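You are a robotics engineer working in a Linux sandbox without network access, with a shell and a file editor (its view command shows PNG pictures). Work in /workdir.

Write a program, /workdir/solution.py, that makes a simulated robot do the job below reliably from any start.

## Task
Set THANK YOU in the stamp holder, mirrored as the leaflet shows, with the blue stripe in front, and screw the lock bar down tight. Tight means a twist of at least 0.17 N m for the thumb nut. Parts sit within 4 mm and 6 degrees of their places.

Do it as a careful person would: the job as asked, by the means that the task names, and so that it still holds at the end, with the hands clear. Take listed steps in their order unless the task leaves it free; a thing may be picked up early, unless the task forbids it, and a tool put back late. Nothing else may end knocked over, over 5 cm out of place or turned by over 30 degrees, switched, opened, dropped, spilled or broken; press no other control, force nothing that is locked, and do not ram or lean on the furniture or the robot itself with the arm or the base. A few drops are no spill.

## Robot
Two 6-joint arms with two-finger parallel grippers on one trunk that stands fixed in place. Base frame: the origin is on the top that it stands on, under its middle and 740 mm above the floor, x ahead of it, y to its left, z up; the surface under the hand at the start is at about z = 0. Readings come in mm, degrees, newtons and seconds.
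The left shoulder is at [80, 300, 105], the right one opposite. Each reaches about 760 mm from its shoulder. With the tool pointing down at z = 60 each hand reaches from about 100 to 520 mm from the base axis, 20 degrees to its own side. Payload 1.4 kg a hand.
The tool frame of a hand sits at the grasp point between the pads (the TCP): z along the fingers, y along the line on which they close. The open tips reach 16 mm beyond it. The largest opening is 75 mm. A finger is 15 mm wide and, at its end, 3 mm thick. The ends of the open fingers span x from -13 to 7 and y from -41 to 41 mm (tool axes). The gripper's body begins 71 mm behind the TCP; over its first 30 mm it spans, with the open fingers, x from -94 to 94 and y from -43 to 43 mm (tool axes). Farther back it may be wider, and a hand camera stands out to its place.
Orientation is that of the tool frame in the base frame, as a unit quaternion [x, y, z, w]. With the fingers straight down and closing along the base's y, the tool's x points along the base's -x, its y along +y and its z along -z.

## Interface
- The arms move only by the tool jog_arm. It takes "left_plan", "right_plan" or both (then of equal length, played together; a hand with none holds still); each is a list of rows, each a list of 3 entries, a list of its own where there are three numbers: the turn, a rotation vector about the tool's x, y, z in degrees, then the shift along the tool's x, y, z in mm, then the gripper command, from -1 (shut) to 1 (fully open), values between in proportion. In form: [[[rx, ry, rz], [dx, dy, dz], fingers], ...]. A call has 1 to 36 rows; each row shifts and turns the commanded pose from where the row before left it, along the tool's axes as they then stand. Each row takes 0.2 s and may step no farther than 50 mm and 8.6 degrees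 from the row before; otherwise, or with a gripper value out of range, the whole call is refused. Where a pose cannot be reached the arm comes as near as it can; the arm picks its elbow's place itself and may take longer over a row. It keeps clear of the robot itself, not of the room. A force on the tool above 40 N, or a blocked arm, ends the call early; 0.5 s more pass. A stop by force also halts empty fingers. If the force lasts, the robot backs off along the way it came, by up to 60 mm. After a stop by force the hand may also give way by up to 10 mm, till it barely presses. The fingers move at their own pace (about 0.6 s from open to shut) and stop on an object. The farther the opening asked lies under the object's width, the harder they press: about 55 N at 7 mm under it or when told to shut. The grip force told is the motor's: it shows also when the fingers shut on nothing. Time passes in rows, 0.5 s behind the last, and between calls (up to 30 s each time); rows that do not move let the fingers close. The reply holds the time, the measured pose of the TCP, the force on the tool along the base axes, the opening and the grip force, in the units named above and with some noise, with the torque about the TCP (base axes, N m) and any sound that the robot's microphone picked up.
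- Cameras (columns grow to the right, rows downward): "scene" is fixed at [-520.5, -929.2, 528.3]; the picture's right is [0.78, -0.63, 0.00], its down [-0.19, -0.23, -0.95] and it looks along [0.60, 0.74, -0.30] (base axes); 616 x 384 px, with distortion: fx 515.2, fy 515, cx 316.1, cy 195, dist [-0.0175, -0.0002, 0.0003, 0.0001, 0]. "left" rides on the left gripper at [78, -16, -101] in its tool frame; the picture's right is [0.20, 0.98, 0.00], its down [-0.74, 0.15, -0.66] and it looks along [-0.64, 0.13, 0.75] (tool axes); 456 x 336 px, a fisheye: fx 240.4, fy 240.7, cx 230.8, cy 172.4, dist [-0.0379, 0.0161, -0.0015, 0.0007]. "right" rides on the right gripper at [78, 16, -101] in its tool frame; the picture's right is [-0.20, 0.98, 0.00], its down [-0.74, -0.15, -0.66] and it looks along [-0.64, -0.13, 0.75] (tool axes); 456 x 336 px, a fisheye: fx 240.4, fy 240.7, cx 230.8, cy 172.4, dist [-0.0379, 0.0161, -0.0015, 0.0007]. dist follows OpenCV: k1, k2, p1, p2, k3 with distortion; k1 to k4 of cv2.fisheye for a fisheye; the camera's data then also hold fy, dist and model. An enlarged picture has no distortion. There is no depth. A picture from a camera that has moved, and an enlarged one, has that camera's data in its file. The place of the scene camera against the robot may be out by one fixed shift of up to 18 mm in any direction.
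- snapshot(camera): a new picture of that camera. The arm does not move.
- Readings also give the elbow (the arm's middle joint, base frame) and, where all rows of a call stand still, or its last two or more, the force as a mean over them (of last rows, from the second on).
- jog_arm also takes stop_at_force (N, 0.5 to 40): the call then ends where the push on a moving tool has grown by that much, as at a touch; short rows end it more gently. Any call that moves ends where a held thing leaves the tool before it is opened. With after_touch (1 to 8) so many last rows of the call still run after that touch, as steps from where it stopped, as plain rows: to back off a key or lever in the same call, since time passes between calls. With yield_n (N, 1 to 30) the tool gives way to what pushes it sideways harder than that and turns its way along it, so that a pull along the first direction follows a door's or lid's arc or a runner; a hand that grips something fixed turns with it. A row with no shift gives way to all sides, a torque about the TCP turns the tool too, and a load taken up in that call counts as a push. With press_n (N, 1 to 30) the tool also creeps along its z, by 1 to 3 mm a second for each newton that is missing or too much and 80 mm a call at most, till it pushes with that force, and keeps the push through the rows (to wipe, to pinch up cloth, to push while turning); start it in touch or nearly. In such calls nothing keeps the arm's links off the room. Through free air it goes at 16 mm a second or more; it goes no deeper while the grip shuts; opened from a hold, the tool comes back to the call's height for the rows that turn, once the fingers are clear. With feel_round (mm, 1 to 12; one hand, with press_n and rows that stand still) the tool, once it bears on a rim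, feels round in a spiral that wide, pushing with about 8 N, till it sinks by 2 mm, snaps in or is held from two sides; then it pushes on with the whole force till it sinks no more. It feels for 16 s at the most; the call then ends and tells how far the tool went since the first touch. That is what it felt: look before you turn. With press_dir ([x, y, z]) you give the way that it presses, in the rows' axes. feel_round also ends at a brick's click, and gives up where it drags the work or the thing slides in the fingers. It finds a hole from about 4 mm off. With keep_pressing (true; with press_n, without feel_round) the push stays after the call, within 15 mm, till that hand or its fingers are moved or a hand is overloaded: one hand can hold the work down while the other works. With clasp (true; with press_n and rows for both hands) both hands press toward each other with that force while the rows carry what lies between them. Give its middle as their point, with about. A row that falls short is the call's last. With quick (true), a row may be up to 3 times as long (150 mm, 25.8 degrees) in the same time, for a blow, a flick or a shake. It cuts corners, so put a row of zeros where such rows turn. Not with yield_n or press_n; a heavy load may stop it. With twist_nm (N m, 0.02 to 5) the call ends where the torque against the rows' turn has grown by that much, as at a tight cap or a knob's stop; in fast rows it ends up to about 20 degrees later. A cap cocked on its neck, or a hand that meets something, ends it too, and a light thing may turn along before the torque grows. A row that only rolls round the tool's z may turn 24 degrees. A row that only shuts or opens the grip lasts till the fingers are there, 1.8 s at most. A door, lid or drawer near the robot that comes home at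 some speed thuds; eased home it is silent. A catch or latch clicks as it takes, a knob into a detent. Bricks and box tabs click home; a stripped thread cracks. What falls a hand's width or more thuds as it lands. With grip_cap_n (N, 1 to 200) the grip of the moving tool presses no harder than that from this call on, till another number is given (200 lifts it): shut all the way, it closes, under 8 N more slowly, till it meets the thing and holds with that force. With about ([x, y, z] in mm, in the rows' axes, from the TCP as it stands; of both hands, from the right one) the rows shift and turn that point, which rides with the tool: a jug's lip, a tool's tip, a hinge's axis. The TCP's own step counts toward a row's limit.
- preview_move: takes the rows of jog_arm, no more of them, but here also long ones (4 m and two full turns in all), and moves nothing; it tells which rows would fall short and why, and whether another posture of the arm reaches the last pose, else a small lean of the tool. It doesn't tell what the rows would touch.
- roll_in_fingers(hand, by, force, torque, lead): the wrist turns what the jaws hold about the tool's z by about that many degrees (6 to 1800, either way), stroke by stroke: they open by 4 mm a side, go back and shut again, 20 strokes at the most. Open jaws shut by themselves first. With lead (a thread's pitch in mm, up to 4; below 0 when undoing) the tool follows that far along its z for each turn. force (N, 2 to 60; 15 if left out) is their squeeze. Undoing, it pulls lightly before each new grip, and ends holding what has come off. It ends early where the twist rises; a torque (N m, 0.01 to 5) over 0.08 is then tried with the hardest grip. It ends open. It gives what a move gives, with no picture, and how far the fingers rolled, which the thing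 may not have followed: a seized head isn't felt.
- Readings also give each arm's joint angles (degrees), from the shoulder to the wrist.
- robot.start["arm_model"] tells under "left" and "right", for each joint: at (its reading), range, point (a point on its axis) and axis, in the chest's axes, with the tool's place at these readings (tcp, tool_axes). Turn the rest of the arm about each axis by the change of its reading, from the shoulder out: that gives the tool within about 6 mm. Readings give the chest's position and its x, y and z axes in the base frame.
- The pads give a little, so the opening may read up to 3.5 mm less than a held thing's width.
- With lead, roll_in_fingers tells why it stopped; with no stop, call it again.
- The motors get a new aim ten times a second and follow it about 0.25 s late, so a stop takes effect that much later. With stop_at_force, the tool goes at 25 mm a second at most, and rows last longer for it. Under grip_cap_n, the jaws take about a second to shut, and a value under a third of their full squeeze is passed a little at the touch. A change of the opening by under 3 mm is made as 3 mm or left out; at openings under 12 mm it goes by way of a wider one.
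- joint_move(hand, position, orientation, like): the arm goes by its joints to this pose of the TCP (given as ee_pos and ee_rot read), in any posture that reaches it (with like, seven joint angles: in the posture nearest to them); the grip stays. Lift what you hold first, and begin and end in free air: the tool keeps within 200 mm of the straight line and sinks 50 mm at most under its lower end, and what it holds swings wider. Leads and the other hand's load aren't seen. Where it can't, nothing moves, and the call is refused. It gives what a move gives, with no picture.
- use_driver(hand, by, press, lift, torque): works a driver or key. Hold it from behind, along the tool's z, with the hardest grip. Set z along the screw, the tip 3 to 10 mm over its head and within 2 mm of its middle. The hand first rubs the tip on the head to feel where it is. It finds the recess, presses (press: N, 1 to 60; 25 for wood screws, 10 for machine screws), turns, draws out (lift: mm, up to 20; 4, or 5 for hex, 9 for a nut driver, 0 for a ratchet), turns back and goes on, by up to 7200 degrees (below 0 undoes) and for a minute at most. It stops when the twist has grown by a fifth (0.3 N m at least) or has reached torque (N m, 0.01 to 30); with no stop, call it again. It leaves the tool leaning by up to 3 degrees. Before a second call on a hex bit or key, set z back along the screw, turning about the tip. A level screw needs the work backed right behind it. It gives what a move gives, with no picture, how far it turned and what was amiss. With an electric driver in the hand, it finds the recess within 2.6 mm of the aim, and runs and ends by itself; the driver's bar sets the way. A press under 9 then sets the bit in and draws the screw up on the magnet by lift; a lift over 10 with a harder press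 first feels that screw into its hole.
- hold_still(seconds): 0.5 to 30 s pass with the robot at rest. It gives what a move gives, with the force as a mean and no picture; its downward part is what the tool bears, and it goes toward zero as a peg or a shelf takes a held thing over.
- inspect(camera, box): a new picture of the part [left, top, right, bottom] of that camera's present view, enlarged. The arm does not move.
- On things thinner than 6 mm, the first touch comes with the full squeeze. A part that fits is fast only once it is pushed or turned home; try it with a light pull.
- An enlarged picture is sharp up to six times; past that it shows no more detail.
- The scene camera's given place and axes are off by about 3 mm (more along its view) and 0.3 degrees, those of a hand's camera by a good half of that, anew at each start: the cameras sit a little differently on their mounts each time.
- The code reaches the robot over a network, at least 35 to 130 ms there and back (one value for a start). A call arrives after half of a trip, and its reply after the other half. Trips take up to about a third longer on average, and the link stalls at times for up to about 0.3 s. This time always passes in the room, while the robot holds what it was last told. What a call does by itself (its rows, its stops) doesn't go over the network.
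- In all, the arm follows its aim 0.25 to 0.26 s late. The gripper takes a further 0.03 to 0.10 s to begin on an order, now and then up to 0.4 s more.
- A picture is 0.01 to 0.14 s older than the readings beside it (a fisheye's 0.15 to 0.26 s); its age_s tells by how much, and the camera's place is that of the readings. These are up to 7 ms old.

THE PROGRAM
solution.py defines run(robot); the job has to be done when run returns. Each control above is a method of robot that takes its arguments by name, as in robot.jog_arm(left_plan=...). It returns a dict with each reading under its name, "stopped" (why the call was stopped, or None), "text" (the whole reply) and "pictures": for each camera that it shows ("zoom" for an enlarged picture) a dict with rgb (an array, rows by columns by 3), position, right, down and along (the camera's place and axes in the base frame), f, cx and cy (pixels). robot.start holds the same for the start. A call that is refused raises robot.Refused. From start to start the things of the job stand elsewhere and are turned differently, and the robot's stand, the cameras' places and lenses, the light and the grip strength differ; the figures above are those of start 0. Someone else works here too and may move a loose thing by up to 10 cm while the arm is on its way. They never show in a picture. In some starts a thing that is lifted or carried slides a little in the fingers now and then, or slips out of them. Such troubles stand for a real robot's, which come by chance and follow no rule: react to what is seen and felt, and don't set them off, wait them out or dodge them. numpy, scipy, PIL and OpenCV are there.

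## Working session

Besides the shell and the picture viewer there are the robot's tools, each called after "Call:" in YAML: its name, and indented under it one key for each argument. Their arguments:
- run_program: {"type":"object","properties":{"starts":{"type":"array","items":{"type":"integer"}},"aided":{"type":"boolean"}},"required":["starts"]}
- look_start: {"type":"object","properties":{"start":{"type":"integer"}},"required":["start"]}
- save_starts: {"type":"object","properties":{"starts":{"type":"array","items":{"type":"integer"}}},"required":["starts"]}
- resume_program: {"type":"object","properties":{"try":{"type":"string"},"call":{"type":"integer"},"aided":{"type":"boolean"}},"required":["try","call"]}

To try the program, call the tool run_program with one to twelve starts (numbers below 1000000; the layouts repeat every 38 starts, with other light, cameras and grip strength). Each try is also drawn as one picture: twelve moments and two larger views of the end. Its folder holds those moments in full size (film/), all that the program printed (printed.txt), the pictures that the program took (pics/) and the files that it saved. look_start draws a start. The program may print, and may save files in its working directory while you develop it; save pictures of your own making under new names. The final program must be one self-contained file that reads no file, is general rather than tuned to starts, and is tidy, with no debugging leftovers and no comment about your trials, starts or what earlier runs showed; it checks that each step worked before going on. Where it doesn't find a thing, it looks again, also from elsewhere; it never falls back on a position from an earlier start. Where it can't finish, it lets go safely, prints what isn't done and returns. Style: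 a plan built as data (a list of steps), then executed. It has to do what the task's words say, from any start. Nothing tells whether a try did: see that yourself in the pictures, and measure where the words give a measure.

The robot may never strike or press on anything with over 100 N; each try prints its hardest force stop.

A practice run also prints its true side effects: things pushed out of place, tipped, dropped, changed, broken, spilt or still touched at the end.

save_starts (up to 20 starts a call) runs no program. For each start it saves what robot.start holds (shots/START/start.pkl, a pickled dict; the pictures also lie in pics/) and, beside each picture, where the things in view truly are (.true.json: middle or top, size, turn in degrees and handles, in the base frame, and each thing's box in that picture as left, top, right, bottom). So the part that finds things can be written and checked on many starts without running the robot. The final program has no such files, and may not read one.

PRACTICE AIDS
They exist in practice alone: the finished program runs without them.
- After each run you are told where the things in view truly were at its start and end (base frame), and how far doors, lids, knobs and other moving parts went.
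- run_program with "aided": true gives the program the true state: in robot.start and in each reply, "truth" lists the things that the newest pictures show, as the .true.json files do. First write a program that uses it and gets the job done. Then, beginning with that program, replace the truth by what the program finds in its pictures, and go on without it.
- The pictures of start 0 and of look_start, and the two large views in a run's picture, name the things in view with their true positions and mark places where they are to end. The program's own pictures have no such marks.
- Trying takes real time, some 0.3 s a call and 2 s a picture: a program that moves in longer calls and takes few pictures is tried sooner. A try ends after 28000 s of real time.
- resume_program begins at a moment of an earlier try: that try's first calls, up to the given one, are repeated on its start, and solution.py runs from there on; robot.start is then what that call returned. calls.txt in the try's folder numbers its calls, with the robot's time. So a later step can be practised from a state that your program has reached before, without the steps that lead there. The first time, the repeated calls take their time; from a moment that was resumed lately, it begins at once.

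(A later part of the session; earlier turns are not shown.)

```bash
cd /workdir; cat dev/parts/60_arm.py dev/parts/70_table.py dev/parts/75_plan.py
```

```text
# --------------------------------------------------------------------- arm

DRAG = np.array([.65, .9, .85, .85, .65, .9])          # a moving joint trails its aim by this much
BREAKAWAY = np.array([1.1, 1.9, -1.3, 1.2, -1.3, 1.1])  # a short push of this size just frees it
ALL_JOINTS, WRIST_JOINTS = np.ones(6), np.array([0, 0, 0, 1, 1, 1])
SAG = np.array([0, .2, .2, 0, 0, 0])                   # a joint at rest lies this much past its aim
WIND_UP = np.array([.13, .07, .03, .08, .18, .15])     # the motor's turn against its link, per degree of lead
BACKLASH, TAUT = 0.13, 0.45                            # of the first joint, and the lead that takes it up
ROW_SHIFT, ROW_TURN, CALL_ROWS = 48.0, 8.3, 36
FULL_OPENING = 75.0


class Interrupted(Trouble):
    """The robot ended a move early."""


class Blocked(Trouble):
    """The robot itself is in the way."""


def row_share(a, b):
    """The step between two poses, as a share of the longest row."""
    step = to_vector(inv(a) @ b)
    return max(norm(step[:3]) / ROW_TURN, norm(step[3:]) / ROW_SHIFT)


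class Arm:
    """One arm: where it truly is, moves that allow for its friction, and its camera."""

    def __init__(self, robot, name, calibration):
        self.robot, self.name, self.side, self.calibration = robot, name, SIDES[name], calibration
        self.lens = robot.start["pictures"][name]
        self.q = np.delete(robot.start["arm_model"][name]["at"], 2)
        self.mount = inv(forward(self.side, self.q)) @ camera_pose(self.lens)
        self.aim, self.phase = None, 1
        self.opening = FULL_OPENING
        self.read(robot.start)

    # Where it is

    def read(self, reply):
        q = np.delete(reply[self.name + "_joint angles"], 2)
        position, slope = jacobian(lambda v: forward(self.side, v)[:3, 3], q)
        self.note(q + slope.T @ np.linalg.solve(slope @ slope.T + np.eye(3), reply[self.name + "_ee_pos"] - position))
        self.width = reply[self.name + "_gripper_width"]
        self.reply = reply

    def note(self, motors):
        """The links' angles follow from the motors' and from how hard these push."""
        self.lead = np.zeros(6) if self.aim is None else inverse(self.side, self.aim) + SAG - motors
        q = motors - WIND_UP * np.clip(self.lead, -4, 4)
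        q[0] -= BACKLASH * np.tanh(self.lead[0] / .08)
        self.calibration.moved(self.side, np.where(abs(q - self.q) > .05, q - self.q, 0))
        self.q = q

    def tool_at(self, q):
        return true_tool(self.side, q, self.calibration.error(self.side))

    @property
    def tool(self):
        return self.tool_at(self.q)

    def joints_for(self, tool):
        """The readings at which the tool truly has this pose, or None."""
        error = self.calibration.error(self.side)
        q = inverse(self.side, inv(stand_of(self.side, error)) @ tool)
        return None if q is None else q - joint_error(q, error)

    def room(self, tool):
        return joint_room(self.joints_for(tool))

    def joints_near(self, tool):
        """Readings for this place of the tool, with the fingers tipped outward as far as the wrist needs."""
        radial = tool[:2, 3] - arm_foot(self.side)[:2]
        swing = rot_z(np.degrees(np.arctan2(radial[1], radial[0])))
        for lean in range(0, 60, 2):
            q = self.joints_for(pose(swing @ rot_y(-lean) @ swing.T @ tool[:3, :3], tool[:3, 3]))
            if q is not None and joint_room(np.r_[q[:5], 0]) > 1.5:
                return np.clip(q, JOINT_LOW + 1, JOINT_HIGH - 1)
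        raise Trouble("out of reach")

    def raised(self, tool, height):
        return self.joints_near(shift(z=max(height - tool[2, 3], 0)) @ tool)

    # Commands

    def find_aim(self):
        """Make the commanded pose known by commanding the present one."""
        self.aim = forward(self.side, np.clip(self.q - SAG, JOINT_LOW + .5, JOINT_HIGH - .5))
        self.read(self.robot.joint_move(hand=self.name, position=self.aim[:3, 3].tolist(),
                                        orientation=Rotation.from_matrix(self.aim[:3, :3]).as_quat().tolist()))

    def plan(self, rows):
        grip = float(np.clip(2 * self.opening / FULL_OPENING - 1, -1, 1))
        return {self.name + "_plan": [[list(map(float, row[:3])), list(map(float, row[3:])), grip] for row in rows]}

    def jog(self, rows, **options):
        self.read(self.robot.jog_arm(**self.plan(rows), **options))
        if self.reply["stopped"] or "out of reach" in self.reply["text"]:
            self.aim = None
            raise Interrupted(self.reply["stopped"] or "out of reach")

    def passable(self, path):
        """Ask the robot through how many of these joint angles the arm could go before it meets the rest of it."""
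        poses = [forward(self.side, np.clip(q, JOINT_LOW + .2, JOINT_HIGH - .2)) for q in path]
        rows = [to_vector(inv(a) @ b) for a, b in zip([self.aim] + poses, poses)]
        meeting = re.search(r"row (\d+): the arm would meet", self.robot.preview_move(**self.plan(rows))["text"])
        return int(meeting[1]) - 1 if meeting else len(path)

    def send(self, aims, **options):
        """Command these joint angles, one row each."""
        if self.aim is None:
            self.find_aim()
        rows = []
        for q in aims:
            start, end = self.aim, forward(self.side, np.clip(q, JOINT_LOW + .2, JOINT_HIGH - .2))
            count = int(row_share(start, end)) + 1
            for k in range(count):
                rows.append(np.round(to_vector(inv(self.aim) @ blend(start, end, (k + 1) / count)), 1))
                self.aim = self.aim @ from_vector(rows[-1])
        for k in range(0, len(rows), CALL_ROWS):
            self.jog(rows[k:k + CALL_ROWS], **options)

    def follow(self, path, speed=0.8):
        """Pass through these joint angles, leading each joint by its drag."""
        points = [self.q]
        for q in path:
            start = points[-1]
            length = sum(row_share(forward(self.side, start + (q - start) * k / 4),
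                                   forward(self.side, start + (q - start) * (k + 1) / 4)) for k in range(4))
            points += list(np.linspace(start, q, int(length / speed) + 2)[1:])
        aims, way = self.leading(points)
        self.send(aims + [aims[-1]] * 2 + [self.resting(points[-1], way[0])])
        self.tauten()

    def drag(self, path):
        """Pass through these joint angles, one row each, and keep on pulling."""
        aims, _ = self.leading([self.q] + path)
        self.send(aims + [aims[-1]] * 3)

    @staticmethod
    def leading(points):
        aims, way = [], np.zeros(6)
        for before, q in zip(points, points[1:]):
            way = np.where(abs(q - before) > .03, np.sign(q - before), way)
            aims.append(q - SAG + way * DRAG)
        return aims, way

    def resting(self, q, way=0):
        """The aim that leaves the joints at rest there, with the first one's backlash taken up."""
        return q - SAG + np.eye(6)[0] * np.copysign(TAUT, way or self.lead[0])

    def tauten(self):
        if abs(self.lead[0]) < .12:
            self.send([self.resting(self.q)])

    def line_to(self, start, end):
        """Joint angles along a straight line of the tool, or None where it leaves the arm's reach."""
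        count = int(2 * row_share(start, end)) + 1
        path = [self.joints_for(blend(start, end, (k + 1) / count)) for k in range(count)]
        return None if min(map(joint_room, path)) < 0 else path

    def slide(self, *poses, speed=0.8):
        lines = [self.line_to(a, b) for a, b in zip((self.tool,) + poses, poses)]
        if None in lines:
            raise Trouble("out of reach")
        self.follow(sum(lines, []), speed)

    def jiggle(self, path, joints=ALL_JOINTS, first=1.25, fading=7):
        """Pass through these joint angles with short pushes to and fro, which undo the friction and die away."""
        sizes = [1.05] * (len(path) - 1) + list(np.linspace(first, .7, fading))
        aims = []
        for k, size in enumerate(sizes):
            q = path[min(k, len(path) - 1)] - SAG
            self.phase = -self.phase
            aims += [q + self.phase * size * joints * BREAKAWAY, q]
        self.send(aims + [self.resting(path[-1], 1)])
        self.tauten()

    def ease(self, *poses, step=2.5, **options):
        """Move the tool slowly and exactly along straight lines; it gives way to what it meets."""
        path = []
        for start, end in zip((self.tool,) + poses, poses):
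            count = int(norm(end[:3, 3] - start[:3, 3]) / step) + 1
            path += [self.joints_for(blend(start, end, (k + 1) / count)) for k in range(count)]
        if min(map(joint_room, path)) < 0:
            raise Trouble("out of reach")
        self.jiggle(path, **options)

    def miss(self, target, held=np.eye(4), q=None):
        """Turn and shift from a target to what rides on the tool, in the target's axes."""
        return to_vector(inv(target) @ self.tool_at(self.q if q is None else q) @ held)

    def settle(self, target, held, tolerance, rounds=6):
        """Bring what rides on the tool to a target; by the wrist alone where that will do, as it is finer."""
        for _ in range(rounds):
            miss, slope = jacobian(lambda q: self.miss(target, held, q) / tolerance, self.q)
            if abs(miss).max() < 1:
                return True
            change = -np.linalg.pinv(slope * WRIST_JOINTS) @ miss
            if abs(miss + slope @ change).max() < .8 and joint_room(self.q + change) > 1:
                self.jiggle([self.q + change], WRIST_JOINTS)
            else:
                self.ease(target @ inv(held), step=6)
        return abs(self.miss(target, held) / tolerance).max() < 1

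    def grip(self, opening, **options):
        self.opening = opening
        self.jog([np.zeros(6)] * 2, **options)

    # Its camera

    def view_of(self, picture):
        self.note(inverse(self.side, camera_pose(picture) @ inv(self.mount)))
        side, q, mount = self.side, self.q, self.mount

        def camera(state=None):
            error = (self.calibration.mean if state is None else state)[Calibration.part(side)]
            return true_tool(side, q, error) @ mount @ from_vector(error[MOUNT])

        return View(picture, camera, inv(self.camera_on_tool), self.width)

    @property
    def camera_on_tool(self):
        return self.mount @ from_vector(self.calibration.error(self.side)[MOUNT])

    def snapshot(self):
        return self.view_of(self.robot.snapshot(camera=self.name)["pictures"][self.name])

    def zoom_box(self, points, tool=None):
        """The part of the camera's picture that shows these points, or None."""
        local = apply(inv((self.tool if tool is None else tool) @ self.camera_on_tool), points)
        pixels = project(self.lens, local)
        size = np.array(self.lens["rgb"].shape[1::-1])
        low, high = np.clip(pixels.min(0), 0, size), np.clip(pixels.max(0), 0, size)
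        if (high - low).min() < 10 or local[:, 2].max() < 0:
            return None
        return [int(v) for v in np.r_[low, high]]

    def zoom(self, points):
        box = self.zoom_box(points)
        if box is None:
            return None
        return self.view_of(self.robot.inspect(camera=self.name, box=box)["pictures"]["zoom"])
# ------------------------------------------------------ what is on the table

CLEAR = 62.0    # above all the parts of the stamp


def bounds(shape, place, margin=0.0):
    return apply(place, corners(np.array(shape.low) - margin, np.array(shape.high) + margin))


class Chart:
    """How high things stand, carved out of the space through which bare table was seen."""
    origin, step, levels = np.array([-150, -900]), 10, np.arange(0, 300, 20)

    def __init__(self, views, low_things):
        x, y, z = np.meshgrid(np.arange(-150, 800, self.step), np.arange(-900, 900, self.step), self.levels, indexing="ij")
        points = np.stack([x, y, z], -1).astype(np.float32)
        free = np.zeros(x.shape, bool)
        for view in views:
            to_camera = inv(view.camera())
            bare = bare_table(view).astype(np.uint8)
            low = bare.copy()
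            for shape, place in low_things:
                view.fill(low, bounds(shape, to_camera @ place, 12))
            local = apply(to_camera, points)
            pixels = view.pixels(local)
            seen = view.shows(pixels) & (local[..., 2] > 40)
            column, row = pixels[seen].round().astype(int).T
            free[seen] |= (bare[row, column] > 0) | (low[row, column] > 0) & (z[seen] > 50)
        self.heights = np.cumprod(~free, 2).sum(2) * 20.0
        self.widened = {margin: ndimage.grey_dilation(self.heights, footprint=cv2.getStructuringElement(
            cv2.MORPH_ELLIPSE, (2 * margin // self.step + 1,) * 2)) for margin in (0, 10, 30)}

    def height(self, points, margin):
        index = np.clip(((points[..., :2] - self.origin) / self.step).round().astype(int), 0, np.array(self.heights.shape) - 1)
        return self.widened[margin][index[..., 0], index[..., 1]]

    def crowding(self, points):
        """How much of a body reaches into, or close to, what stands higher than the parts of the stamp."""
        z = np.maximum(points[:, 2], CLEAR)
        return sum(weight * (self.height(points, margin) > z).sum() for margin, weight in ((0, 1), (10, .6), (30, .15)))


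@dataclass(eq=False)
class Thing:
    shape: object
    place: np.ndarray       # of a fitted thing: in the holder's axes
    weight: float = 0.0     # how much it has been seen


class Table:
    """What is known of the things: those that lie loose, and those fitted in the holder."""

    def __init__(self, calibration):
        self.calibration, self.loose, self.fitted, self.chart = calibration, [], [], None

    def note(self, shape, place, weight):
        """Take in that a thing was seen lying there."""
        if self.on_holder(place):
            return None
        same = [thing for thing in self.loose if thing.shape is shape and apart(thing.place, place) < 22]
        self.loose = [thing for thing in self.loose if thing not in same]
        self.loose.append(Thing(shape, place, weight + sum(thing.weight for thing in same)))
        return self.loose[-1]

    def forget(self, place, but=None):
        self.loose = [thing for thing in self.loose if thing is but or apart(thing.place, place) > 14]

    def on_holder(self, place):
        x, y, _ = apply(inv(self.calibration.holder), place[:3, 3])
        return HOLDER.low[0] < x < HOLDER.high[0] and HOLDER.low[1] < y < HOLDER.high[1]

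    def likeliest(self, shape):
        return max((thing for thing in self.loose if thing.shape is shape), key=lambda thing: thing.weight, default=None)

    def fitted_at(self, shape, x):
        return next((thing for thing in self.fitted if thing.shape is shape and abs(thing.place[0, 3] - x) < 35), None)

    def fitted_boxes(self, but=None):
        """All but those at and beside this place in the holder."""
        return [box(thing.shape.low, thing.shape.high, self.calibration.holder @ thing.place, .3)
                for thing in self.fitted if but is None or apart(thing.place, but) > 27]

    def holder_boxes(self):
        return [(self.calibration.holder @ place, low, high) for place, low, high in HOLDER.parts]

    def loose_boxes(self, but=None):
        """All but the thing at this place."""
        return [box(thing.shape.low, thing.shape.high, thing.place) for thing in self.loose
                if but is None or apart(thing.place, but) > 14]

    def obstacles(self, but=None):
        holder = self.calibration.holder
        return self.loose_boxes(but) + [box(HOLDER.low, HOLDER.high, holder), box((-57, -40, 0), (57, 40, 45), holder),
                                        box((-85, -13, 0), (85, 13, 45), holder)]


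def clearance(points, boxes):
    """Least distance of any point from the boxes and the table; below zero if one is inside."""
    least, middle = points[:, 2].min() + 3, points.mean(0)
    for place, low, high in boxes:
        if norm(place[:2, 3] - middle[:2]) < 200:
            local = apply(inv(place), points)
            beyond = np.maximum(low - local, local - high)
            least = min(least, (norm(np.maximum(beyond, 0), 1) + np.minimum(beyond.max(1), 0)).min())
    return least
# ---------------------------------------------------------- choosing moves

LEANS, STEEP_LEANS = (10, 0, 20, 30, -10, -20), (40, -30)
PAD = shift(1.7, 0, -10)        # from the middle of the pads to the TCP
APPROACH = 25.0                 # the fingers come straight down from this far above a grip
BODY = np.array(list(itertools.product(np.linspace(-94, 94, 9), (-47, -16, 16, 47), (-71, -150))))


def hand_points(opening):
    """Points on the fingers and the body of a hand, in the tool's axes."""
    heights = [16, 9, 2, -10, -30, -50]
    sections = [np.interp(heights, [row[0] for row in FINGER[::-1]], [row[k] for row in FINGER[::-1]]) for k in (1, 2, 3)]
    return np.vstack([BODY, [[x, side * (opening / 2 + y), z] for z, back, front, thick in zip(heights, *sections)
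                             for x in np.linspace(back, front, 4) for y in (0, thick) for side in (-1, 1)]])


def body_points(shape):
    counts = np.ceil((np.array(shape.high) - shape.low) / 12).astype(int) + 1
    return np.array(list(itertools.product(*map(np.linspace, shape.low, shape.high, counts))))


def copies(shape, place):
    """The places that look the same as this one."""
    return [place @ flat(0, 0, turn) for turn in range(0, 360, 360 // shape.turns)]


@dataclass(eq=False)
class Grasp:
    arm: Arm
    pose: np.ndarray        # of the tool, in the thing's axes
    width: float
    effort: float


@dataclass
class Move:
    """Take a thing from source and bring it to target; last tells whether that is its place in the holder."""
    effort: float
    grasp: Grasp
    source: np.ndarray
    target: np.ndarray
    last: bool = False


class Planner:
    """Chooses the arm and the grip for a thing, and a place to set it down where one grip will not do."""
    DETOUR = 6.0

    def __init__(self, table, arms):
        self.table, self.arms, self.failed = table, arms, []

    def grasps(self, shape, turns, leans, away=0):
        """Grips on a standing thing; away is the side of its x on which it will have no neighbour."""
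        grasps = []
        for arm, turn, lean in itertools.product(self.arms, turns, leans):
            overhang = max(.2 * (lean - 10) * away * np.cos(np.radians(turn)), 0)
            height = shape.grip_height + .09 * abs(lean)
            tool = tool_down(away * min(2 + overhang, 5), 0, height, turn, lean) @ PAD
            effort = .025 * abs(lean - shape.lean) + .1 * max(abs(lean) - 25, 0) + .3 * (turn % 180 > 0) + .6 * overhang
            grasps.append(Grasp(arm, tool, 2 * shape.high[1 if turn % 180 == 0 else 0], effort))
        return grasps

    def effort(self, arm, tool, rise, opening, boxes):
        """How awkward it is to have the tool at this pose, and rise mm above it."""
        joints = [arm.joints_for(shift(z=z) @ tool) for z in (rise, 0)]
        room = min(map(joint_room, joints))
        if room < 3:
            return np.inf
        gap = min(gap_to_robot(arm.side, q) for q in joints)
        if gap < 0:
            return np.inf
        points = apply(tool, hand_points(opening))
        failures = sum(other is arm and apart(tool, bad) < 40 and norm(to_vector(inv(tool) @ bad)[:3]) < 9
                       for other, bad in self.failed)
        return (.1 * max(10 - room, 0) + .08 * max(55 - joints[1][2], 0) + .015 * max(35 - gap, 0) ** 2 + 15 * failures
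                + .3 * max(5 - clearance(points, boxes), 0) ** 2 + self.table.chart.crowding(points))

    def options(self, grasps, places, rise, boxes):
        """For each grasp that can be had: the effort at the easiest of these places, and that place."""
        best = {grasp: min(((self.effort(grasp.arm, place @ grasp.pose, rise, grasp.width + 9, boxes), place)
                            for place in places), key=lambda option: option[0]) for grasp in grasps}
        return {grasp: option for grasp, option in best.items() if option[0] < np.inf}

    @staticmethod
    def join(sources, targets, last=False):
        moves = [Move(grasp.effort + sources[grasp][0] + targets[grasp][0], grasp, sources[grasp][1], targets[grasp][1], last)
                 for grasp in sources if grasp in targets]
        return min(moves, key=lambda move: move.effort, default=None)

    @staticmethod
    def easiest(options, count=3):
        """The few easiest grasps of each arm."""
        ranked = sorted(options, key=lambda grasp: options[grasp][0] + grasp.effort)
        return [grasp for side in SIDES.values() for grasp in [g for g in ranked if g.arm.side == side][:count]]

    def is_free(self, shape, place, boxes):
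        points = apply(place, body_points(shape))
        return self.table.chart.height(points, 10).max() < 30 and clearance(points + (0, 0, 10), boxes) > 10

    def free_spots(self, shape, near, boxes):
        """Bare places to set a thing down, each at every turn, beginning with those near a point."""
        grid = np.array(list(itertools.product(np.arange(160, 480, 25), np.arange(-650, 651, 25))), float)
        ease = np.min([abs(norm(grid - arm_foot(side)[:2], 1) - 340) for side in SIDES.values()], 0)
        taken = []
        for point in grid[np.argsort(norm(grid - near, 1) + 1.5 * ease)]:
            if self.table.chart.height(point, 10) < 30 and all(norm(point - other) > 55 for other in taken):
                places = [flat(*point, yaw) for yaw in range(0, 360 // shape.turns, 30)]
                places = [place for place in places if self.is_free(shape, place, boxes)]
                if places:
                    taken.append(point)
                    yield places

    def removals(self, thing, near, boxes):
        """For one free spot after another: the moves that bring a thing there."""
        shape = thing.shape
        sources = self.options(self.grasps(shape, shape.grips, LEANS + STEEP_LEANS), copies(shape, thing.place), APPROACH,
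                               self.table.obstacles(thing.place))
        for places in itertools.islice(self.free_spots(shape, near, boxes), 8):
            moves = [self.join(sources, self.options(self.easiest(sources), copies(shape, place), APPROACH, boxes))
                     for place in places]
            yield [move for move in moves if move]

    def next_move(self, thing, goals, rise, away):
        """The move that takes a thing to one of the goals, or the first of two."""
        shape, boxes = thing.shape, self.table.obstacles(thing.place)
        targets = self.options(self.grasps(shape, (0, 180), LEANS, away), goals, rise, self.table.loose_boxes(thing.place))
        if not targets:
            raise Trouble("the holder is out of reach")
        best = self.join(self.options(targets, copies(shape, thing.place), APPROACH, boxes), targets, True)
        least = best.effort if best else np.inf
        spots = self.removals(thing, goals[0][:2, 3], boxes)
        while least > self.DETOUR and (moves := next(spots, None)) is not None:
            for first in moves:
                second = self.join(self.options(self.easiest(targets), copies(shape, first.target), APPROACH, boxes), targets)
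                if second and first.effort + second.effort + self.DETOUR / 2 < least:
                    best, least = first, first.effort + second.effort + self.DETOUR / 2
        if best is None:
            raise Trouble("it is out of reach")
        return best

    def aside(self, thing, room):
        """The move that takes a thing out of a box."""
        spots = self.removals(thing, thing.place[:2, 3], self.table.obstacles(thing.place) + [room])
        moves = list(itertools.chain(*itertools.islice(spots, 3)))
        if not moves:
            raise Trouble(f"{thing.shape.name} is out of reach")
        return min(moves, key=lambda move: move.effort)

    def spot_for(self, load):
        """A place on the table for what a hand holds."""
        arm, boxes, best = load.arm, self.table.obstacles(), (np.inf, None)
        for places in itertools.islice(self.free_spots(load.shape, arm.tool[:2, 3], boxes), 8):
            for place in itertools.chain(*(copies(load.shape, place) for place in places)):
                effort = self.effort(arm, place @ inv(load.held), APPROACH, arm.width + 10, boxes)
                best = min(best, (effort, place), key=lambda option: option[0])
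            if best[0] < 1:
                break
        if best[1] is None:
            raise Trouble("no room to set it down")
        return best[1]
```

```bash
cd /workdir; cat dev/parts/80_look.py dev/parts/90_run.py
```

```text
# ----------------------------------------------------------------- looking

def in_camera(view, boxes):
    to_camera = inv(view.camera())
    return [(to_camera @ place, low, high) for place, low, high in boxes]


def square(centre, half):
    return corners((*(centre - half), 0), (*(centre + half), Block.relief))


class Load:
    """A thing in the fingers; its pose is kept against the hand's camera."""

    def __init__(self, arm, shape, held):
        self.arm, self.shape, self.taken, self.width = arm, shape, held, arm.width
        self.local = inv(arm.camera_on_tool) @ held
        self.cov = np.diag(np.array([.35, .7, .5, .8, 1.2, .9]) ** 2)

    @property
    def held(self):
        return self.arm.camera_on_tool @ self.local

    @property
    def place(self):
        return self.arm.tool @ self.held

    def is_there(self):
        return self.arm.width > self.width - 6

    def look(self):
        """Measure how it sits in the fingers."""
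        arm, shape = self.arm, self.shape
        if not self.is_there():
            raise Trouble("it slipped out")
        view = arm.zoom(bounds(shape, self.place, 10))
        view.hand = view.hand_mask(0, -3)
        fingers = [box((-20, side * (arm.width / 2 - .4), -30), (8, side * (arm.width / 2 + 9), 16.5), view.tool)
                   for side in (-1, 1)]
        across = abs(self.held[1, :3])
        spread = np.r_[1.5 + 2.5 * across, 3 - across]
        sight = fit_shape(view, shape, self.local, 4, spread, fingers, starts=4)
        if sight.score < .42:
            sight = max(sight, fit_shape(view, shape, self.local, 10, 2.5 * spread, fingers, starts=8), key=lambda s: s.score)
        if sight.score < .3:
            raise Trouble("it has shifted in the fingers")
        change = to_vector(inv(self.local) @ sight.pose)
        if change @ np.linalg.solve(self.cov + sight.cov, change) > 20:
            self.cov += np.diag(np.r_[.3 + 6 * across, 4 - 3.7 * across] ** 2)
        gain = self.cov @ np.linalg.inv(self.cov + sight.cov)
        self.local = self.local @ from_vector(gain @ change)
        self.cov += np.diag(np.r_[.05 + .15 * across, .1 - .05 * across] ** 2) - gain @ self.cov


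class Eyes:
    """Looks through the hands' cameras, and keeps the table and the calibration up to date."""

    def __init__(self, table):
        self.table, self.calibration, self.has_holder = table, table.calibration, False

    def find_holder(self, arm, view, centre, half):
        """Look for the holder by its stripe."""
        guesses = holder_guesses(view, centre, half)
        for pair in zip(guesses[::2], guesses[1::2]):
            close = arm.zoom(np.vstack([bounds(HOLDER, guess, 10) for guess in pair]))
            if close is None:
                continue
            to_camera = inv(close.camera())
            sights = [fit_shape(close, HOLDER, to_camera @ guess, 12, (4, 4, 4, 10, 10, 20),
                                [box(t.shape.low, t.shape.high, to_camera @ guess @ t.place) for t in self.table.fitted], 3)
                      for guess in pair]
            sight = max(sights, key=lambda s: s.score)
            if sight.score < .42 or sight.shown < .3:
                continue
            if self.has_holder and self.calibration.observe(close, sight, 6, ITSELF) is not None:
                return True
            before = self.calibration.mean.copy(), self.calibration.cov.copy()
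            self.calibration.reset_holder(close.camera() @ sight.pose)
            if self.calibration.observe(close, sight, 6, ITSELF) is not None:
                self.has_holder = True
                return True
            self.calibration.mean, self.calibration.cov = before
        return False

    def see_holder(self, arm, covers=(), reach=5):
        """Measure the hand's place against the holder."""
        holder = self.calibration.holder
        view = arm.zoom(bounds(HOLDER, holder, 12))
        if view is not None:
            covers = in_camera(view, list(covers) + self.table.fitted_boxes() + self.table.loose_boxes())
            sight = fit_shape(view, HOLDER, inv(view.camera()) @ holder, reach, (1, 1, 1, 6, 6, 6), covers, starts=2)
            sight.cov /= max(sight.shown, .1) ** 2
            if sight.score > .35 and self.calibration.observe(view, sight, 5, ITSELF) is not None:
                return
            self.calibration.loosen_holder(2, 1)
            if sight.score > .42 and self.calibration.observe(view, sight, 6, ITSELF) is not None:
                return
        if not self.find_holder(arm, arm.snapshot(), holder[:2, 3], 220):
            raise Trouble("the holder is not where it was")

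    def see_part(self, arm, shape, part, covers=()):
        """Measure the hand's place against a stud or a nut with this pose in the holder; tells whether it is there."""
        place = self.calibration.holder @ part
        view = arm.zoom(bounds(shape, place, 9))
        if view is None:
            return False
        sight = fit_shape(view, shape, inv(view.camera()) @ place, 4, (.3, .3, .3, 2, 2, 2), in_camera(view, covers), starts=3)
        if sight.score < .55 or sight.shown < .8:
            return False
        self.calibration.loosen_holder(.7, 0)
        return self.calibration.observe(view, sight, 5, part) is not None

    def see_blocks(self, arm, blocks, covers=()):
        """Measure how far along its row each of these fitted blocks stands; gives those seen to sit properly."""
        holder, seated = self.calibration.holder, []
        view = arm.zoom(np.vstack([bounds(block.shape, holder @ block.place, 14) for block in blocks]))
        for block in blocks if view else ():
            hiding = in_camera(view, list(covers) + self.table.holder_boxes())
            for x in block.place[0, 3] + np.array([0, 6, -6, 12, -12]):
                guess = shift(np.clip(x, 10 - POCKET_END, POCKET_END - 10), block.place[1, 3], FLOOR)
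                beside = [box(block.shape.low, block.shape.high, holder @ guess @ shift(20.5 * side), .3)
                          for side in {np.sign(other.place[0, 3] - block.place[0, 3]) for other in self.table.fitted
                                       if other is not block and apart(other.place, block.place) < 27}]
                others = in_camera(view, beside + self.table.fitted_boxes(block.place))
                sight = fit_shape(view, block.shape, inv(view.camera()) @ holder @ guess, 4, (2, 2, 3, 3, 2, 3), hiding + others, 3)
                off = to_vector(inv(holder @ guess) @ standing(view.camera(), block.shape, sight, FLOOR))
                likeness, shape, turn = read_glyph(view, sight.pose)
                if likeness > .7 and shape is block.shape and turn % (360 / shape.turns) == 0 \
                        and abs(off[4]) < 2.4 and abs(off[2]) < 5:
                    block.place = guess @ shift(off[3])
                    seated.append(block)
                    break
        return seated

    def see_bars(self, arm, view, centre, half):
        """View and sight of the bar, wherever a dark strip turns out to be it."""
        for guess in bar_guesses(view, centre, half):
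            close = arm.zoom(bounds(BAR, guess, 20))
            if close is not None:
                sight = fit_shape(close, BAR, inv(close.camera()) @ guess, 10, (2, 2, 4, 6, 6, 6), starts=2)
                if sight.score > .42 and sight.shown > .5:
                    yield close, BAR, sight

    def see_small_things(self, arm, centre, half):
        view = arm.zoom(square(centre, half))
        return [] if view is None else [(view, *found) for found in small_things_in(view, centre, half + 20)]

    def measure(self, arm, shape, place, reach=5):
        """The exact place of a thing that lies about there, or None."""
        view = arm.zoom(bounds(shape, place, 2 * reach))
        if view is None:
            return None
        covers = in_camera(view, self.table.loose_boxes(place) + self.table.holder_boxes())
        sight = fit_shape(view, shape, inv(view.camera()) @ place, reach, (2, 2, 4, 5, 5, 5), covers, starts=3)
        return self.calibration.observe(view, sight, 7) if sight.score > .4 else None

    def look_over(self, arm, centre, half, for_bar=False):
        """Note what lies in a square of the table; gives those things."""
        found = self.see_small_things(arm, centre, half)
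        if for_bar:
            found += self.see_bars(arm, arm.snapshot(), centre, half + 130)
        things = []
        for view, shape, sight in found:
            place = standing(view.camera(), shape, sight)
            if not self.table.on_holder(place) and self.calibration.observe(view, sight, 7) is not None:
                things.append(self.table.note(shape, standing(view.camera(), shape, sight), 2 * sight.score))
        return things

    def scan(self, arm, seen):
        """Search all that a raised camera shows; adds the camera, shape and sight of what it finds to seen."""
        view = arm.snapshot()
        below = view.camera()[:2, 3]
        self.find_holder(arm, view, below, 400)
        known = [standing(camera(), shape, sight)[:2, 3] for camera, shape, sight in seen]
        spots = [spot for spot in spots_in(view, 360) if sum(norm(spot - place) < 25 for place in known) < 2]
        found = list(self.see_bars(arm, view, below, 420))
        for _ in range(5):
            if spots:
                group = np.array([spot for spot in spots if abs(spot - spots[0]).max() < 120])
                centre = (group.min(0) + group.max(0)) / 2
                found += self.see_small_things(arm, centre, 125)
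                spots = [spot for spot in spots[1:] if abs(spot - centre).max() > 100]
        for close, shape, sight in found:
            if not self.table.on_holder(standing(close.camera(), shape, sight)) and \
                    self.calibration.observe(close, sight, 7) is not None:
                seen.append((close.camera, shape, sight))
        return view
# ---------------------------------------------------------------- the plan

PLAN = [
    ("raise the arms", Job.unfold),
    ("find the parts", Job.survey),
    ("measure the arms against the holder", Job.calibrate),
    ("turn the blue stripe to the front", Job.face_front),
    ("set T", Job.set_block, "T", BACK, 41.1),
    ("set H", Job.set_block, "H", BACK, 21.1),
    ("set A", Job.set_block, "A", BACK, 1.1),
    ("set N", Job.set_block, "N", BACK, -18.9),
    ("set K", Job.set_block, "K", BACK, -38.9),
    ("set Y", Job.set_block, "Y", FRONT, 16.0),
    ("set O", Job.set_block, "O", FRONT, -4.0),
    ("set U", Job.set_block, "U", FRONT, -24.0),
    ("set the right heart", Job.set_block, "heart", FRONT, 41.1),
    ("set the left heart", Job.set_block, "heart", FRONT, -38.9),
    ("check both rows", Job.check_rows),
    ("put the lock bar on", Job.set_bar),
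    ("press the lock bar down", Job.press_bar),
    ("put the right nut on", Job.set_nut, STUD_X),
    ("put the left nut on", Job.set_nut, -STUD_X),
    ("tighten the right nut", Job.tighten, STUD_X),
    ("tighten the left nut", Job.tighten, -STUD_X),
    ("take the hands away", Job.finish),
]
DISPENSABLE = (Job.face_front, Job.check_rows, Job.press_bar)     # the rest is still worth doing without these
ATTEMPTS = 4


def carry_out(job, title, skill, *arguments):
    """Try a step till it works; tells whether it did."""
    for _ in range(ATTEMPTS):
        try:
            skill(job, *arguments)
            return True
        except (Trouble, job.robot.Refused) as trouble:
            print(f"{title}: {trouble}")
        for _ in range(ATTEMPTS):
            with contextlib.suppress(Trouble, job.robot.Refused):
                job.recover()
                break
    return False


def run(robot):
    job, undone = Job(robot), []
    for title, skill, *arguments in PLAN:
        stuck = any(other not in DISPENSABLE for _, other in undone)
        if stuck and skill is not Job.finish or not carry_out(job, title, skill, *arguments):
            undone.append((title, skill))
    print("Not done: " + "; ".join(title for title, _ in undone) if undone else "THANK YOU is set and the lock bar is tight.")
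```

```bash
cd /workdir; sed -n 1,270p dev/parts/85_job.py
```

```text
# ----------------------------------------------------------------- the job

def folded(swing, glance=0):
    """Joint angles of a raised, drawn-in arm; at glance 1 or -1 its camera looks straight down, inward or outward."""
    return np.array([swing, -5, 90 + 7 * abs(glance), 84, 90 - 35 * glance, 90 * glance], float)


PARKED = folded(-35)
SURVEY = [(-35, -1), (0, -1), (35, -1), (65, -1), (35, 1), (0, 1), (-35, 1), (-65, 1)]
BACK, FRONT = 1, -1
RUBBING, TIGHT = .14, .38       # torques in N m as read; the wrist's own friction makes up to 0.1 of them


class Job:
    """The skills that the plan's steps are made of."""

    def __init__(self, robot):
        self.robot, self.calibration = robot, Calibration()
        self.arms = [Arm(robot, name, self.calibration) for name in SIDES]
        self.table = Table(self.calibration)
        self.eyes, self.planner = Eyes(self.table), Planner(self.table, self.arms)
        self.arm, self.load, self.surveys = None, None, 0

    @property
    def holder(self):
        return self.calibration.holder

    # Getting about

    def moving_points(self, arm):
        points = hand_points(arm.width)
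        return np.vstack([points, apply(self.load.held, body_points(self.load.shape))]) if self.load else points

    def rise(self, arm):
        """Go straight up till the hand and its load are above the parts of the stamp."""
        missing = CLEAR - apply(arm.tool, self.moving_points(arm))[:, 2].min()
        if missing > 0:
            arm.follow([arm.joints_near(shift(z=z) @ arm.tool) for z in np.linspace(0, missing, 5)[1:]], .25)

    def travel(self, arm, goal, then=None):
        """Go to these joint angles by the way that keeps best clear of everything.

        If the tool is to go on to the pose then, there has to be room for it to work there.
        """
        self.use(arm)
        self.rise(arm)
        points = self.moving_points(arm)

        def stops(route, count):
            return [q for a, b in zip([arm.q] + route, route) for q in np.linspace(a, b, count + 1)[1:]]

        def risk(route):
            bodies = [apply(arm.tool_at(q), points) for q in stops(route, 8)]
            return sum(self.table.chart.crowding(p) + max(CLEAR - 8 - p[:, 2].min(), 0) for p in bodies) + .3 * len(route)

        routes = [[goal]]
        for height in (130, 170, 215):
            with contextlib.suppress(Trouble):
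                start, end = arm.raised(arm.tool, height), arm.raised(arm.tool_at(goal), height)
                routes += [[start, end, goal], [start, folded(min(start[0], 45)), folded(min(end[0], 45)), end, goal]]
        work = [] if then is None else [arm.joints_near(then) + size * BREAKAWAY for size in (1.4, -1.4)]
        arm.find_aim()
        for route in sorted(routes, key=risk):
            path = stops(route, 30 // len(route))
            passed = arm.passable(path + work)
            if passed == len(path + work):
                return arm.follow(route)
            if passed >= len(path):
                break
        self.planner.failed.append((arm, arm.tool_at(goal)))
        raise Blocked("the robot itself is in the way")

    def use(self, arm):
        """Only one arm works at a time; the other waits folded."""
        if self.arm not in (arm, None):
            self.travel(self.arm, PARKED)
        self.arm = arm

    # Finding the things

    def unfold(self):
        for arm in self.arms:
            arm.opening = 0
            arm.follow([arm.raised(arm.tool, 170), folded(arm.q[0]), PARKED])

    def survey(self):
        """Look over the whole table from above, from other places each time."""
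        self.use(None)
        offset = (0, 17, -12, 8)[self.surveys % 4]
        self.surveys += 1
        views, seen = [], []
        for arm in self.arms:
            arm.opening = 0
            for swing, glance in SURVEY:
                arm.follow([folded(swing + offset, glance)])
                views.append(self.eyes.scan(arm, seen))
            arm.follow([PARKED])
        if not self.eyes.has_holder:
            raise Trouble("no holder to be seen")
        self.table.loose = []
        for camera, shape, sight in seen:
            self.table.note(shape, standing(camera(), shape, sight), sight.score)
        self.table.chart = Chart(views, [(thing.shape, thing.place) for thing in self.table.loose] + [(HOLDER, self.holder)])

    def viewpoints(self, point):
        """Bring a camera over a point from one side after another, with the nearer arm first; gives the arm each time."""
        for arm in sorted(self.arms, key=lambda arm: norm(point - arm_foot(arm.side)[:2])):
            x, y = point - arm_foot(arm.side)[:2]
            for roll, z in ((0, 120), (-70, 95), (70, 95)) if np.hypot(x, y) < 560 else ():
                with contextlib.suppress(Blocked):
                    arm.opening = FULL_OPENING
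                    self.travel(arm, arm.joints_near(tool_down(*point, z, np.degrees(np.arctan2(y, x)) + roll)))
                    yield arm

    def cameras(self, point):
        """The working arm as it stands, then the viewpoints."""
        return itertools.chain([self.arm] if self.arm and norm(self.arm.tool[:2, 3] - point) < 100 else [], self.viewpoints(point))

    def calibrate(self):
        """Each arm looks at the holder from three sides, which tells how it differs from its readings."""
        for arm in self.viewpoints(self.holder[:2, 3]):
            self.eyes.see_holder(arm, reach=10)

    def locate(self, shape):
        if self.table.likeliest(shape) is None:
            self.survey()
        if self.table.likeliest(shape) is None:
            raise Trouble("it is nowhere to be seen")
        return self.table.likeliest(shape)

    # Taking and setting down

    def approach(self, thing, move):
        """Go above a thing and look; tells whether it lies as the move expects."""
        arm, shape = move.grasp.arm, thing.shape
        self.use(arm)
        arm.opening = move.grasp.width + 16
        tool = move.source @ move.grasp.pose
        self.travel(arm, arm.joints_near(shift(z=CLEAR - 5) @ tool), tool)
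        self.table.loose.remove(thing)
        for half in (55, 140):
            found = [other for other in self.eyes.look_over(arm, thing.place[:2, 3], half, shape is BAR) if other.shape is shape]
            for other in found:
                place = min(copies(shape, other.place), key=lambda place: abs(yaw_of(inv(move.source) @ place)))
                if apart(place, move.source) < 15 and abs(yaw_of(inv(move.source) @ place)) < 16:
                    self.table.forget(place, but=other)
                    move.source = place if shape is not NUT else flat(*place[:2, 3], yaw_of(move.source))
                    return True
        return False

    def take(self, shape, move):
        arm, grasp = move.grasp.arm, move.grasp
        gap = clearance(apply(move.source @ grasp.pose, hand_points(grasp.width + 8)), self.table.obstacles(move.source))
        arm.opening = grasp.width + 8 + 2 * np.clip((gap - 2) / 2, 0, 3)
        arm.slide(shift(z=APPROACH) @ move.source @ grasp.pose, speed=.4)
        place = self.eyes.measure(arm, shape, move.source)
        if place is None:
            raise Trouble("it is not there any more")
        place = flat(*place[:2, 3], yaw_of(move.source if shape is NUT else place))
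        tool = place @ grasp.pose
        arm.ease(shift(z=APPROACH - 4) @ tool, shift(z=APPROACH - 5) @ tool, tool, step=4)
        if abs(arm.tool[2, 3] - tool[2, 3]) < 6:
            arm.settle(place, inv(grasp.pose), np.array([3, 3, 3, 1.5, 1.5, 1.5]), 2)
        if abs(arm.miss(place, inv(grasp.pose))[3:]).max() > 4:
            raise Trouble("the fingers did not get round it")
        arm.grip(0, grip_cap_n=200)
        if not -4 < arm.width - grasp.width < 1.5:
            raise Trouble("the grip missed it")
        held = inv(arm.tool) @ place
        held[1, 3] -= apply(held, (0, 0, shape.grip_height))[1]
        self.table.forget(place)
        self.load = Load(arm, shape, held)

    def let_go(self, gap):
        """Open the fingers by this much on each side, and lift the hand."""
        arm = self.arm
        arm.grip(arm.width + 1 + 2 * gap)
        self.load = None
        self.rise(arm)

    def set_down(self, place):
        load, arm = self.load, self.arm
        self.travel(arm, arm.joints_near(shift(z=CLEAR) @ place @ inv(load.held)), place @ inv(load.held))
        load.look()
        self.eyes.look_over(arm, place[:2, 3], 70)
        if not self.planner.is_free(load.shape, place, self.table.obstacles()):
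            raise Trouble("its place on the table is taken")
        arm.follow([arm.joints_near(shift(z=z) @ place @ inv(load.held)) for z in (45, 30, 15)], .3)
        arm.ease(shift(z=-2) @ place @ inv(load.held), step=4)
        if load.place[2, 3] > 4:
            raise Trouble("it did not reach the table")
        self.table.note(load.shape, flat(*load.place[:2, 3], yaw_of(load.place)), 10)
        self.let_go(5)

    def pick_up(self, thing, move):
        """Take hold of a thing as the move says; tells whether that was possible."""
        try:
            if not self.approach(thing, move):
                return False
            self.take(thing.shape, move)
        except Blocked:
            return False
        except Trouble:
            self.planner.failed.append((move.grasp.arm, move.source @ move.grasp.pose))
            raise
        return True

    def fetch(self, shape, goals, rise, away=0):
        """Get a thing into a hand so that it can go to one of the goals in the holder; gives that goal."""
        for _ in range(20):
            thing = self.locate(shape)
            move = self.planner.next_move(thing, [self.holder @ goal for goal in goals], rise, away)
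            goal = inv(self.holder) @ move.target
            if self.pick_up(thing, move):
                if move.last:
                    return goal
                self.set_down(move.target)
        raise Trouble("it cannot be got hold of")

    # Turning the holder

    def best_stroke(self, tool_at, strokes):
        """Choose an arm and one of the strokes: each is its worth and its first and last yaw, in whole tens."""
        best = (0, None)
        for arm in self.arms:
            efforts = {yaw: self.planner.effort(arm, tool_at(yaw), 15, 34, []) for yaw in range(0, 360, 10)}
            for worth, start, end in strokes:
                worst = max(efforts[yaw % 360] for yaw in range(min(start, end), max(start, end) + 1, 10))
                best = max(best, (worth / (1 + worst / 15), arm, start, end), key=lambda option: option[0])
        if best[1] is None:
            raise Trouble("it is out of reach")
        return best[1:]

    def make_room(self):
        """Take the stamp's parts out of the circle that the holder sweeps; tells whether that is clear now."""
        for _ in range(10):
            near = [thing for thing in self.table.loose if SWEPT_RADIUS > norm(
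                apply(thing.place, body_points(thing.shape))[:, :2] - self.holder[:2, 3], 1).min()]
            if not near or any(thing.shape.name in SPARE_LETTERS for thing in near):
                return not near
            move = self.planner.aside(near[0], box((-SWEPT_RADIUS,) * 3, (SWEPT_RADIUS,) * 3, flat(*self.holder[:2, 3], 0)))
            if self.pick_up(near[0], move):
                self.set_down(move.target)
        return False

    def face_front(self):
        """Turn the holder by its rib till the blue stripe is in front."""
        def round_rib(yaw, lift=0.0):
            return self.holder @ tool_down(0, 0, FLOOR + 7 + lift, yaw) @ PAD

        for _ in range(5):
            missing = wrap(FRONT_YAW - yaw_of(self.holder))
            if abs(missing) < 30:
                return
            if not self.make_room():
                raise Trouble("there is no room to turn it")
            arm, start, end = self.best_stroke(round_rib, [(abs(missing) - abs(wrap(missing - turn)), start, start + turn)
                                                           for start in (0, 180) for turn in range(-220, 221, 10)])
            arm.opening = 2 * POCKET_INNER + 20
            self.travel(arm, arm.joints_near(round_rib(start, CLEAR - FLOOR)))
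            self.eyes.see_holder(arm)
            arm.ease(round_rib(start, 16), round_rib(start, 15), round_rib(start), step=4)
            if abs(arm.miss(round_rib(start))[3:]).max() > 4:
                raise Trouble("the fingers did not get round its rib")
            arm.grip(0, grip_cap_n=200)
            if not -4 < arm.width - 2 * POCKET_INNER < 1.5:
                raise Trouble("the grip missed its rib")
            held = inv(arm.tool) @ self.holder
            try:
                arm.follow([arm.joints_for(round_rib(yaw)) for yaw in np.linspace(start, end, 40)[1:]], .4)
```

```bash
cd /workdir; sed -n 270,510p dev/parts/85_job.py
```

```text
                arm.follow([arm.joints_for(round_rib(yaw)) for yaw in np.linspace(start, end, 40)[1:]], .4)
            finally:
                self.calibration.reset_holder(arm.tool @ held)
            self.let_go(7)
            self.eyes.see_holder(arm, reach=10)
        raise Trouble("it does not turn")

    # Fitting the parts

    def carrying(self, goal):
        """The pose of the tool that has the load at this place in the holder."""
        return self.holder @ goal @ inv(self.load.held)

    def height(self):
        return self.load.place[2, 3]

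    def aim(self):
        """Look at the load and at the holder under it."""
        load = self.load
        load.look()
        slid = to_vector(inv(load.taken) @ load.held)
        if norm(slid[:3]) > 14 or norm(slid[3:] + np.cross(np.radians(slid[:3]), (0, 0, load.shape.grip_height))) > 6:
            raise Trouble("it has shifted in the fingers")
        self.eyes.see_holder(load.arm, [box(load.shape.low, load.shape.high, load.place)])

    def row_of(self, row):
        return [thing for thing in self.table.fitted if thing.place[1, 3] * row > 0]

    def confirm(self, blocks):
        """Look from one place after another till these blocks were seen to sit in their pockets; gives those that do not."""
        for arm in self.cameras(self.holder[:2, 3]):
            self.eyes.see_holder(arm)
            seen = self.eyes.see_blocks(arm, blocks)
            blocks = [block for block in blocks if block not in seen]
            if not blocks:
                break
        return blocks

    def insert(self, shape, row, x):
        """Stand a block in a pocket: down beside its neighbour onto the rib, out to the wall, then down and home."""
        middle = row * POCKET_MIDDLE
        neighbour = min(self.row_of(row), key=lambda other: abs(other.place[0, 3] - x), default=None)
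        away = np.sign(x - neighbour.place[0, 3]) if neighbour else -1
        self.fetch(shape, [shift(x, middle, FLOOR)], 38, away)
        arm = self.arm

        def at(along, outward, z):
            return self.carrying(shift(along, middle + row * outward, z))

        self.travel(arm, arm.joints_near(at(x, -2.5, CLEAR)))
        for _ in range(4):
            self.aim()
            high = min(x, LAST_LANE)
            if neighbour:
                self.eyes.see_blocks(arm, [neighbour], [box(shape.low, shape.high, self.load.place)])
                high = away * max(away * x, away * neighbour.place[0, 3] + 24)
            low = np.clip(high, -LAST_LANE, LAST_LANE)
            arm.ease(at(high, -2.5, 51), step=4, fading=3)
            self.aim()
            arm.ease(at(high, -2.5, 48), at(high, -2.5, 27), fading=2)
            if self.height() < 33:
                arm.ease(at(low, -2.5, 26), at(low, -2.5, 25), at(low, -2.5, 16), at(low, 2, 15.5), at(low, 2, 9),
                         at(x + 1.5, 1.5, 9))
                if self.height() < FLOOR + 3:
                    break
            arm.ease(at(low, -1, 30), at(high, -1, 55), step=4, fading=2)
        else:
            raise Trouble("it does not go in")
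        self.table.fitted.append(Thing(shape, shift((inv(self.holder) @ self.load.place)[0, 3], middle, FLOOR)))
        self.let_go(6.5)

    def set_block(self, name, row, x):
        if not self.table.fitted_at(BLOCKS[name], x):
            self.insert(BLOCKS[name], row, x)
        block = self.table.fitted[-1]
        if self.confirm([block]):
            self.table.fitted.remove(block)
            raise Trouble("it does not sit in its pocket")

    def check_rows(self):
        for row in (FRONT, BACK):
            amiss = self.confirm(self.row_of(row))
            if amiss:
                raise Trouble(" and ".join(block.shape.name for block in amiss) + " not seen in place")

    def rub(self, tool_at, has_sunk):
        """Move the tool round in ever wider rings till what it presses on has sunk."""
        for radius in (1.5, 3, 4.5):
            if not has_sunk():
                self.arm.ease(*[tool_at(*rot_z(angle)[:2, 0] * radius) for angle in range(0, 361, 45)], step=1.6, fading=2)

    def thread_on(self, goal, tolerance, sight):
        """Bring the hole or holes of the load over the studs, and feel them onto them; sight takes the aim."""
        arm, load = self.arm, self.load

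        def over(height, x=0.0, y=0.0):
            return shift(x, y, STUD_TOP + height - goal[2, 3]) @ goal

        def has_sunk():
            return self.height() < STUD_TOP - 3.3

        self.travel(arm, arm.joints_near(self.carrying(over(CLEAR - STUD_TOP))))
        for _ in range(4):
            sight()
            arm.ease(self.carrying(over(8)), self.carrying(over(7)), self.carrying(over(3)), step=4)
            arm.settle(self.holder @ over(3), load.held, tolerance, 2)
            arm.ease(self.carrying(over(-6)), step=1.5, fading=3)
            self.rub(lambda x, y: self.carrying(over(-6, x, y)), has_sunk)
            arm.ease(self.carrying(over(-10)), step=2, fading=4)
            if has_sunk():
                load.look()
                foot = apply(inv(self.holder @ goal) @ load.place, corners(load.shape.low, load.shape.high)[::2])
                if foot[:, 2].max() + goal[2, 3] < STUD_TOP - 1 and norm(foot.mean(0)[:2]) < 4.5:
                    return
            arm.ease(shift(z=STUD_TOP + 6 - self.height()) @ arm.tool, self.carrying(over(20)), step=3, fading=1)
        raise Trouble("it does not go on")

    def set_bar(self):
        if not self.table.fitted_at(BAR, 0):
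            goal = self.fetch(BAR, [shift(z=STUD_TOP - 6)], 14)
            self.thread_on(goal, np.array([2, 1, .35, 1, 1, 1.5]), self.aim)
            self.table.fitted.append(Thing(BAR, shift(z=RIB_TOP)))
            self.let_go(2)

    def press_bar(self):
        """Push the bar down its studs with the shut fingers, and feel that it lies on the rib."""
        arm, top = self.arm, RIB_TOP + BAR.high[2]
        turned = inv(self.holder) @ arm.tool
        tips = hand_points(0) @ turned[:3, :3].T
        lowest = tips[tips[:, 2].argmin()]
        lowest[1] = 16 * turned[1, 2]

        def tips_at(x, y, z):
            return self.holder @ pose(turned[:3, :3], (x, y, z) - lowest)

        def has_sunk():
            return arm.tool[2, 3] + lowest[2] < top + 3.5

        arm.grip(0)
        arm.ease(tips_at(0, 0, 56), tips_at(0, 0, 52), tips_at(0, 0, top - 8), step=4, fading=4)
        self.rub(lambda x, y: tips_at(x, y, top - 6), has_sunk)
        down = has_sunk()
        arm.ease(tips_at(0, 0, 52), step=6, fading=1)
        self.rise(arm)
        if not down:
            raise Trouble("it does not go down")

    def set_nut(self, x):
        place = shift(x, 0, THREAD_TOP)

        def sight():
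            self.arm.follow([self.arm.joints_near(self.carrying(shift(z=CLEAR - THREAD_TOP) @ goal) @ shift(x=-9))])
            self.aim()
            self.eyes.see_part(self.arm, STUD, shift(x, 0, STUD_TOP), [box(NUT.low, NUT.high, self.load.place)])

        if not self.table.fitted_at(NUT, x):
            goal = self.fetch(NUT, [place @ flat(0, 0, yaw) for yaw in (0, -25, 25)], 14)
            self.thread_on(goal, np.array([2, 2, 8, .7, .7, 1.2]), sight)
            self.table.fitted.append(Thing(NUT, place))
            self.let_go(5)
        if not any(self.eyes.see_part(arm, NUT, place) for arm in self.cameras(apply(self.holder, (x, 0, 0))[:2])):
            self.table.fitted.pop()
            raise Trouble("it does not sit on its stud")

    # Screwing down

    def round_stud(self, nut, yaw, lift=0.0):
        """The pose of the tool that has the pads round a nut; yaw counts from the holder's rib."""
        return self.holder @ nut.place @ tool_down(0, 0, NUT.grip_height + lift, yaw) @ PAD

    def twist(self, arm, nut, start, end):
        """Turn a nut clockwise from one yaw of the hand to another; gives the torque that the hand then bears."""
        yaws = np.linspace(start, end, int((start - end) / 8) + 2)
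        arm.drag([arm.joints_for(self.round_stud(nut, yaw)) for yaw in yaws[1:]])
        nut.place[2, 3] = max(nut.place[2, 3] - (start - end) / 360 * PITCH, NUT_SEAT)
        return arm.reply[arm.name + "_ft_torque"][2]

    def regrip(self, arm, nut, yaw, look):
        """Open the fingers, lift them clear, turn the hand back to yaw and take hold of the nut again."""
        if arm is not self.arm or apart(arm.tool, self.round_stud(nut, yaw)) > 12 or arm.opening > 0:
            arm.opening = 2 * NUT.radius + 8
            self.travel(arm, arm.joints_near(self.round_stud(nut, yaw, 30)))
            self.eyes.see_holder(arm)
            look = True
        else:
            arm.grip(2 * NUT.radius + 8)
            now = yaw + wrap(yaw_of(arm.tool @ inv(self.round_stud(nut, yaw))) + 135) - 135
            arm.follow([arm.joints_near(self.round_stud(nut, now, 15))], .4)
            arm.follow([arm.joints_near(self.round_stud(nut, turn, 15)) for turn in np.linspace(now, yaw, 8)], 1)
        if look and not self.eyes.see_part(arm, NUT, nut.place):
            self.eyes.see_holder(arm)
        arm.ease(self.round_stud(nut, yaw, 11), self.round_stud(nut, yaw, 10), self.round_stud(nut, yaw), step=4, fading=5)
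        if abs(arm.miss(self.round_stud(nut, yaw))[3:]).max() > 4:
            raise Trouble("the fingers did not get round the nut")
        arm.grip(0, grip_cap_n=200)
        if not -4 < arm.width - 2 * NUT.radius < 1.5:
            raise Trouble("the grip missed the nut")

    def tighten(self, x):
        """Screw a nut down stroke by stroke, till two grips in a row have met the torque."""
        nut = self.table.fitted_at(NUT, x)

        def aslant(yaw):
            return max(abs(wrap(yaw, 180)) - 25, 0)

        arm, start, end = self.best_stroke(functools.partial(self.round_stud, nut), [
            (span - 1.5 * (aslant(start) + aslant(start - span)), start, start - span)
            for start in range(0, 360, 10) for span in range(60, 240, 10)])
        was_tight = False
        for stroke in range(int(12 * 360 / (start - end))):
            self.regrip(arm, nut, start, stroke % 2 == 0)
            yaw, torque = start, RUBBING if was_tight else 0
            while yaw > end and torque < TIGHT:
                step = 7 if torque >= RUBBING else 24 if nut.place[2, 3] < NUT_SEAT + 2 else 80
                torque = self.twist(arm, nut, yaw, max(yaw - step, end))
                yaw -= step
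            if torque >= TIGHT and was_tight and start - yaw < 90:
                return self.let_go(4)
            was_tight = torque >= TIGHT
        raise Trouble("it does not get tight")

    def finish(self):
        self.use(None)

    def recover(self):
        """Get the working hand free and clear, setting down what it holds."""
        arm = self.arm
        if arm is None:
            return
        arm.read(self.robot.hold_still(seconds=.5))
        if self.load and not self.load.is_there():
            self.load = None
        if self.load:
            self.set_down(self.planner.spot_for(self.load))
        elif arm.opening == 0:
            self.let_go(4)
        self.rise(arm)
```

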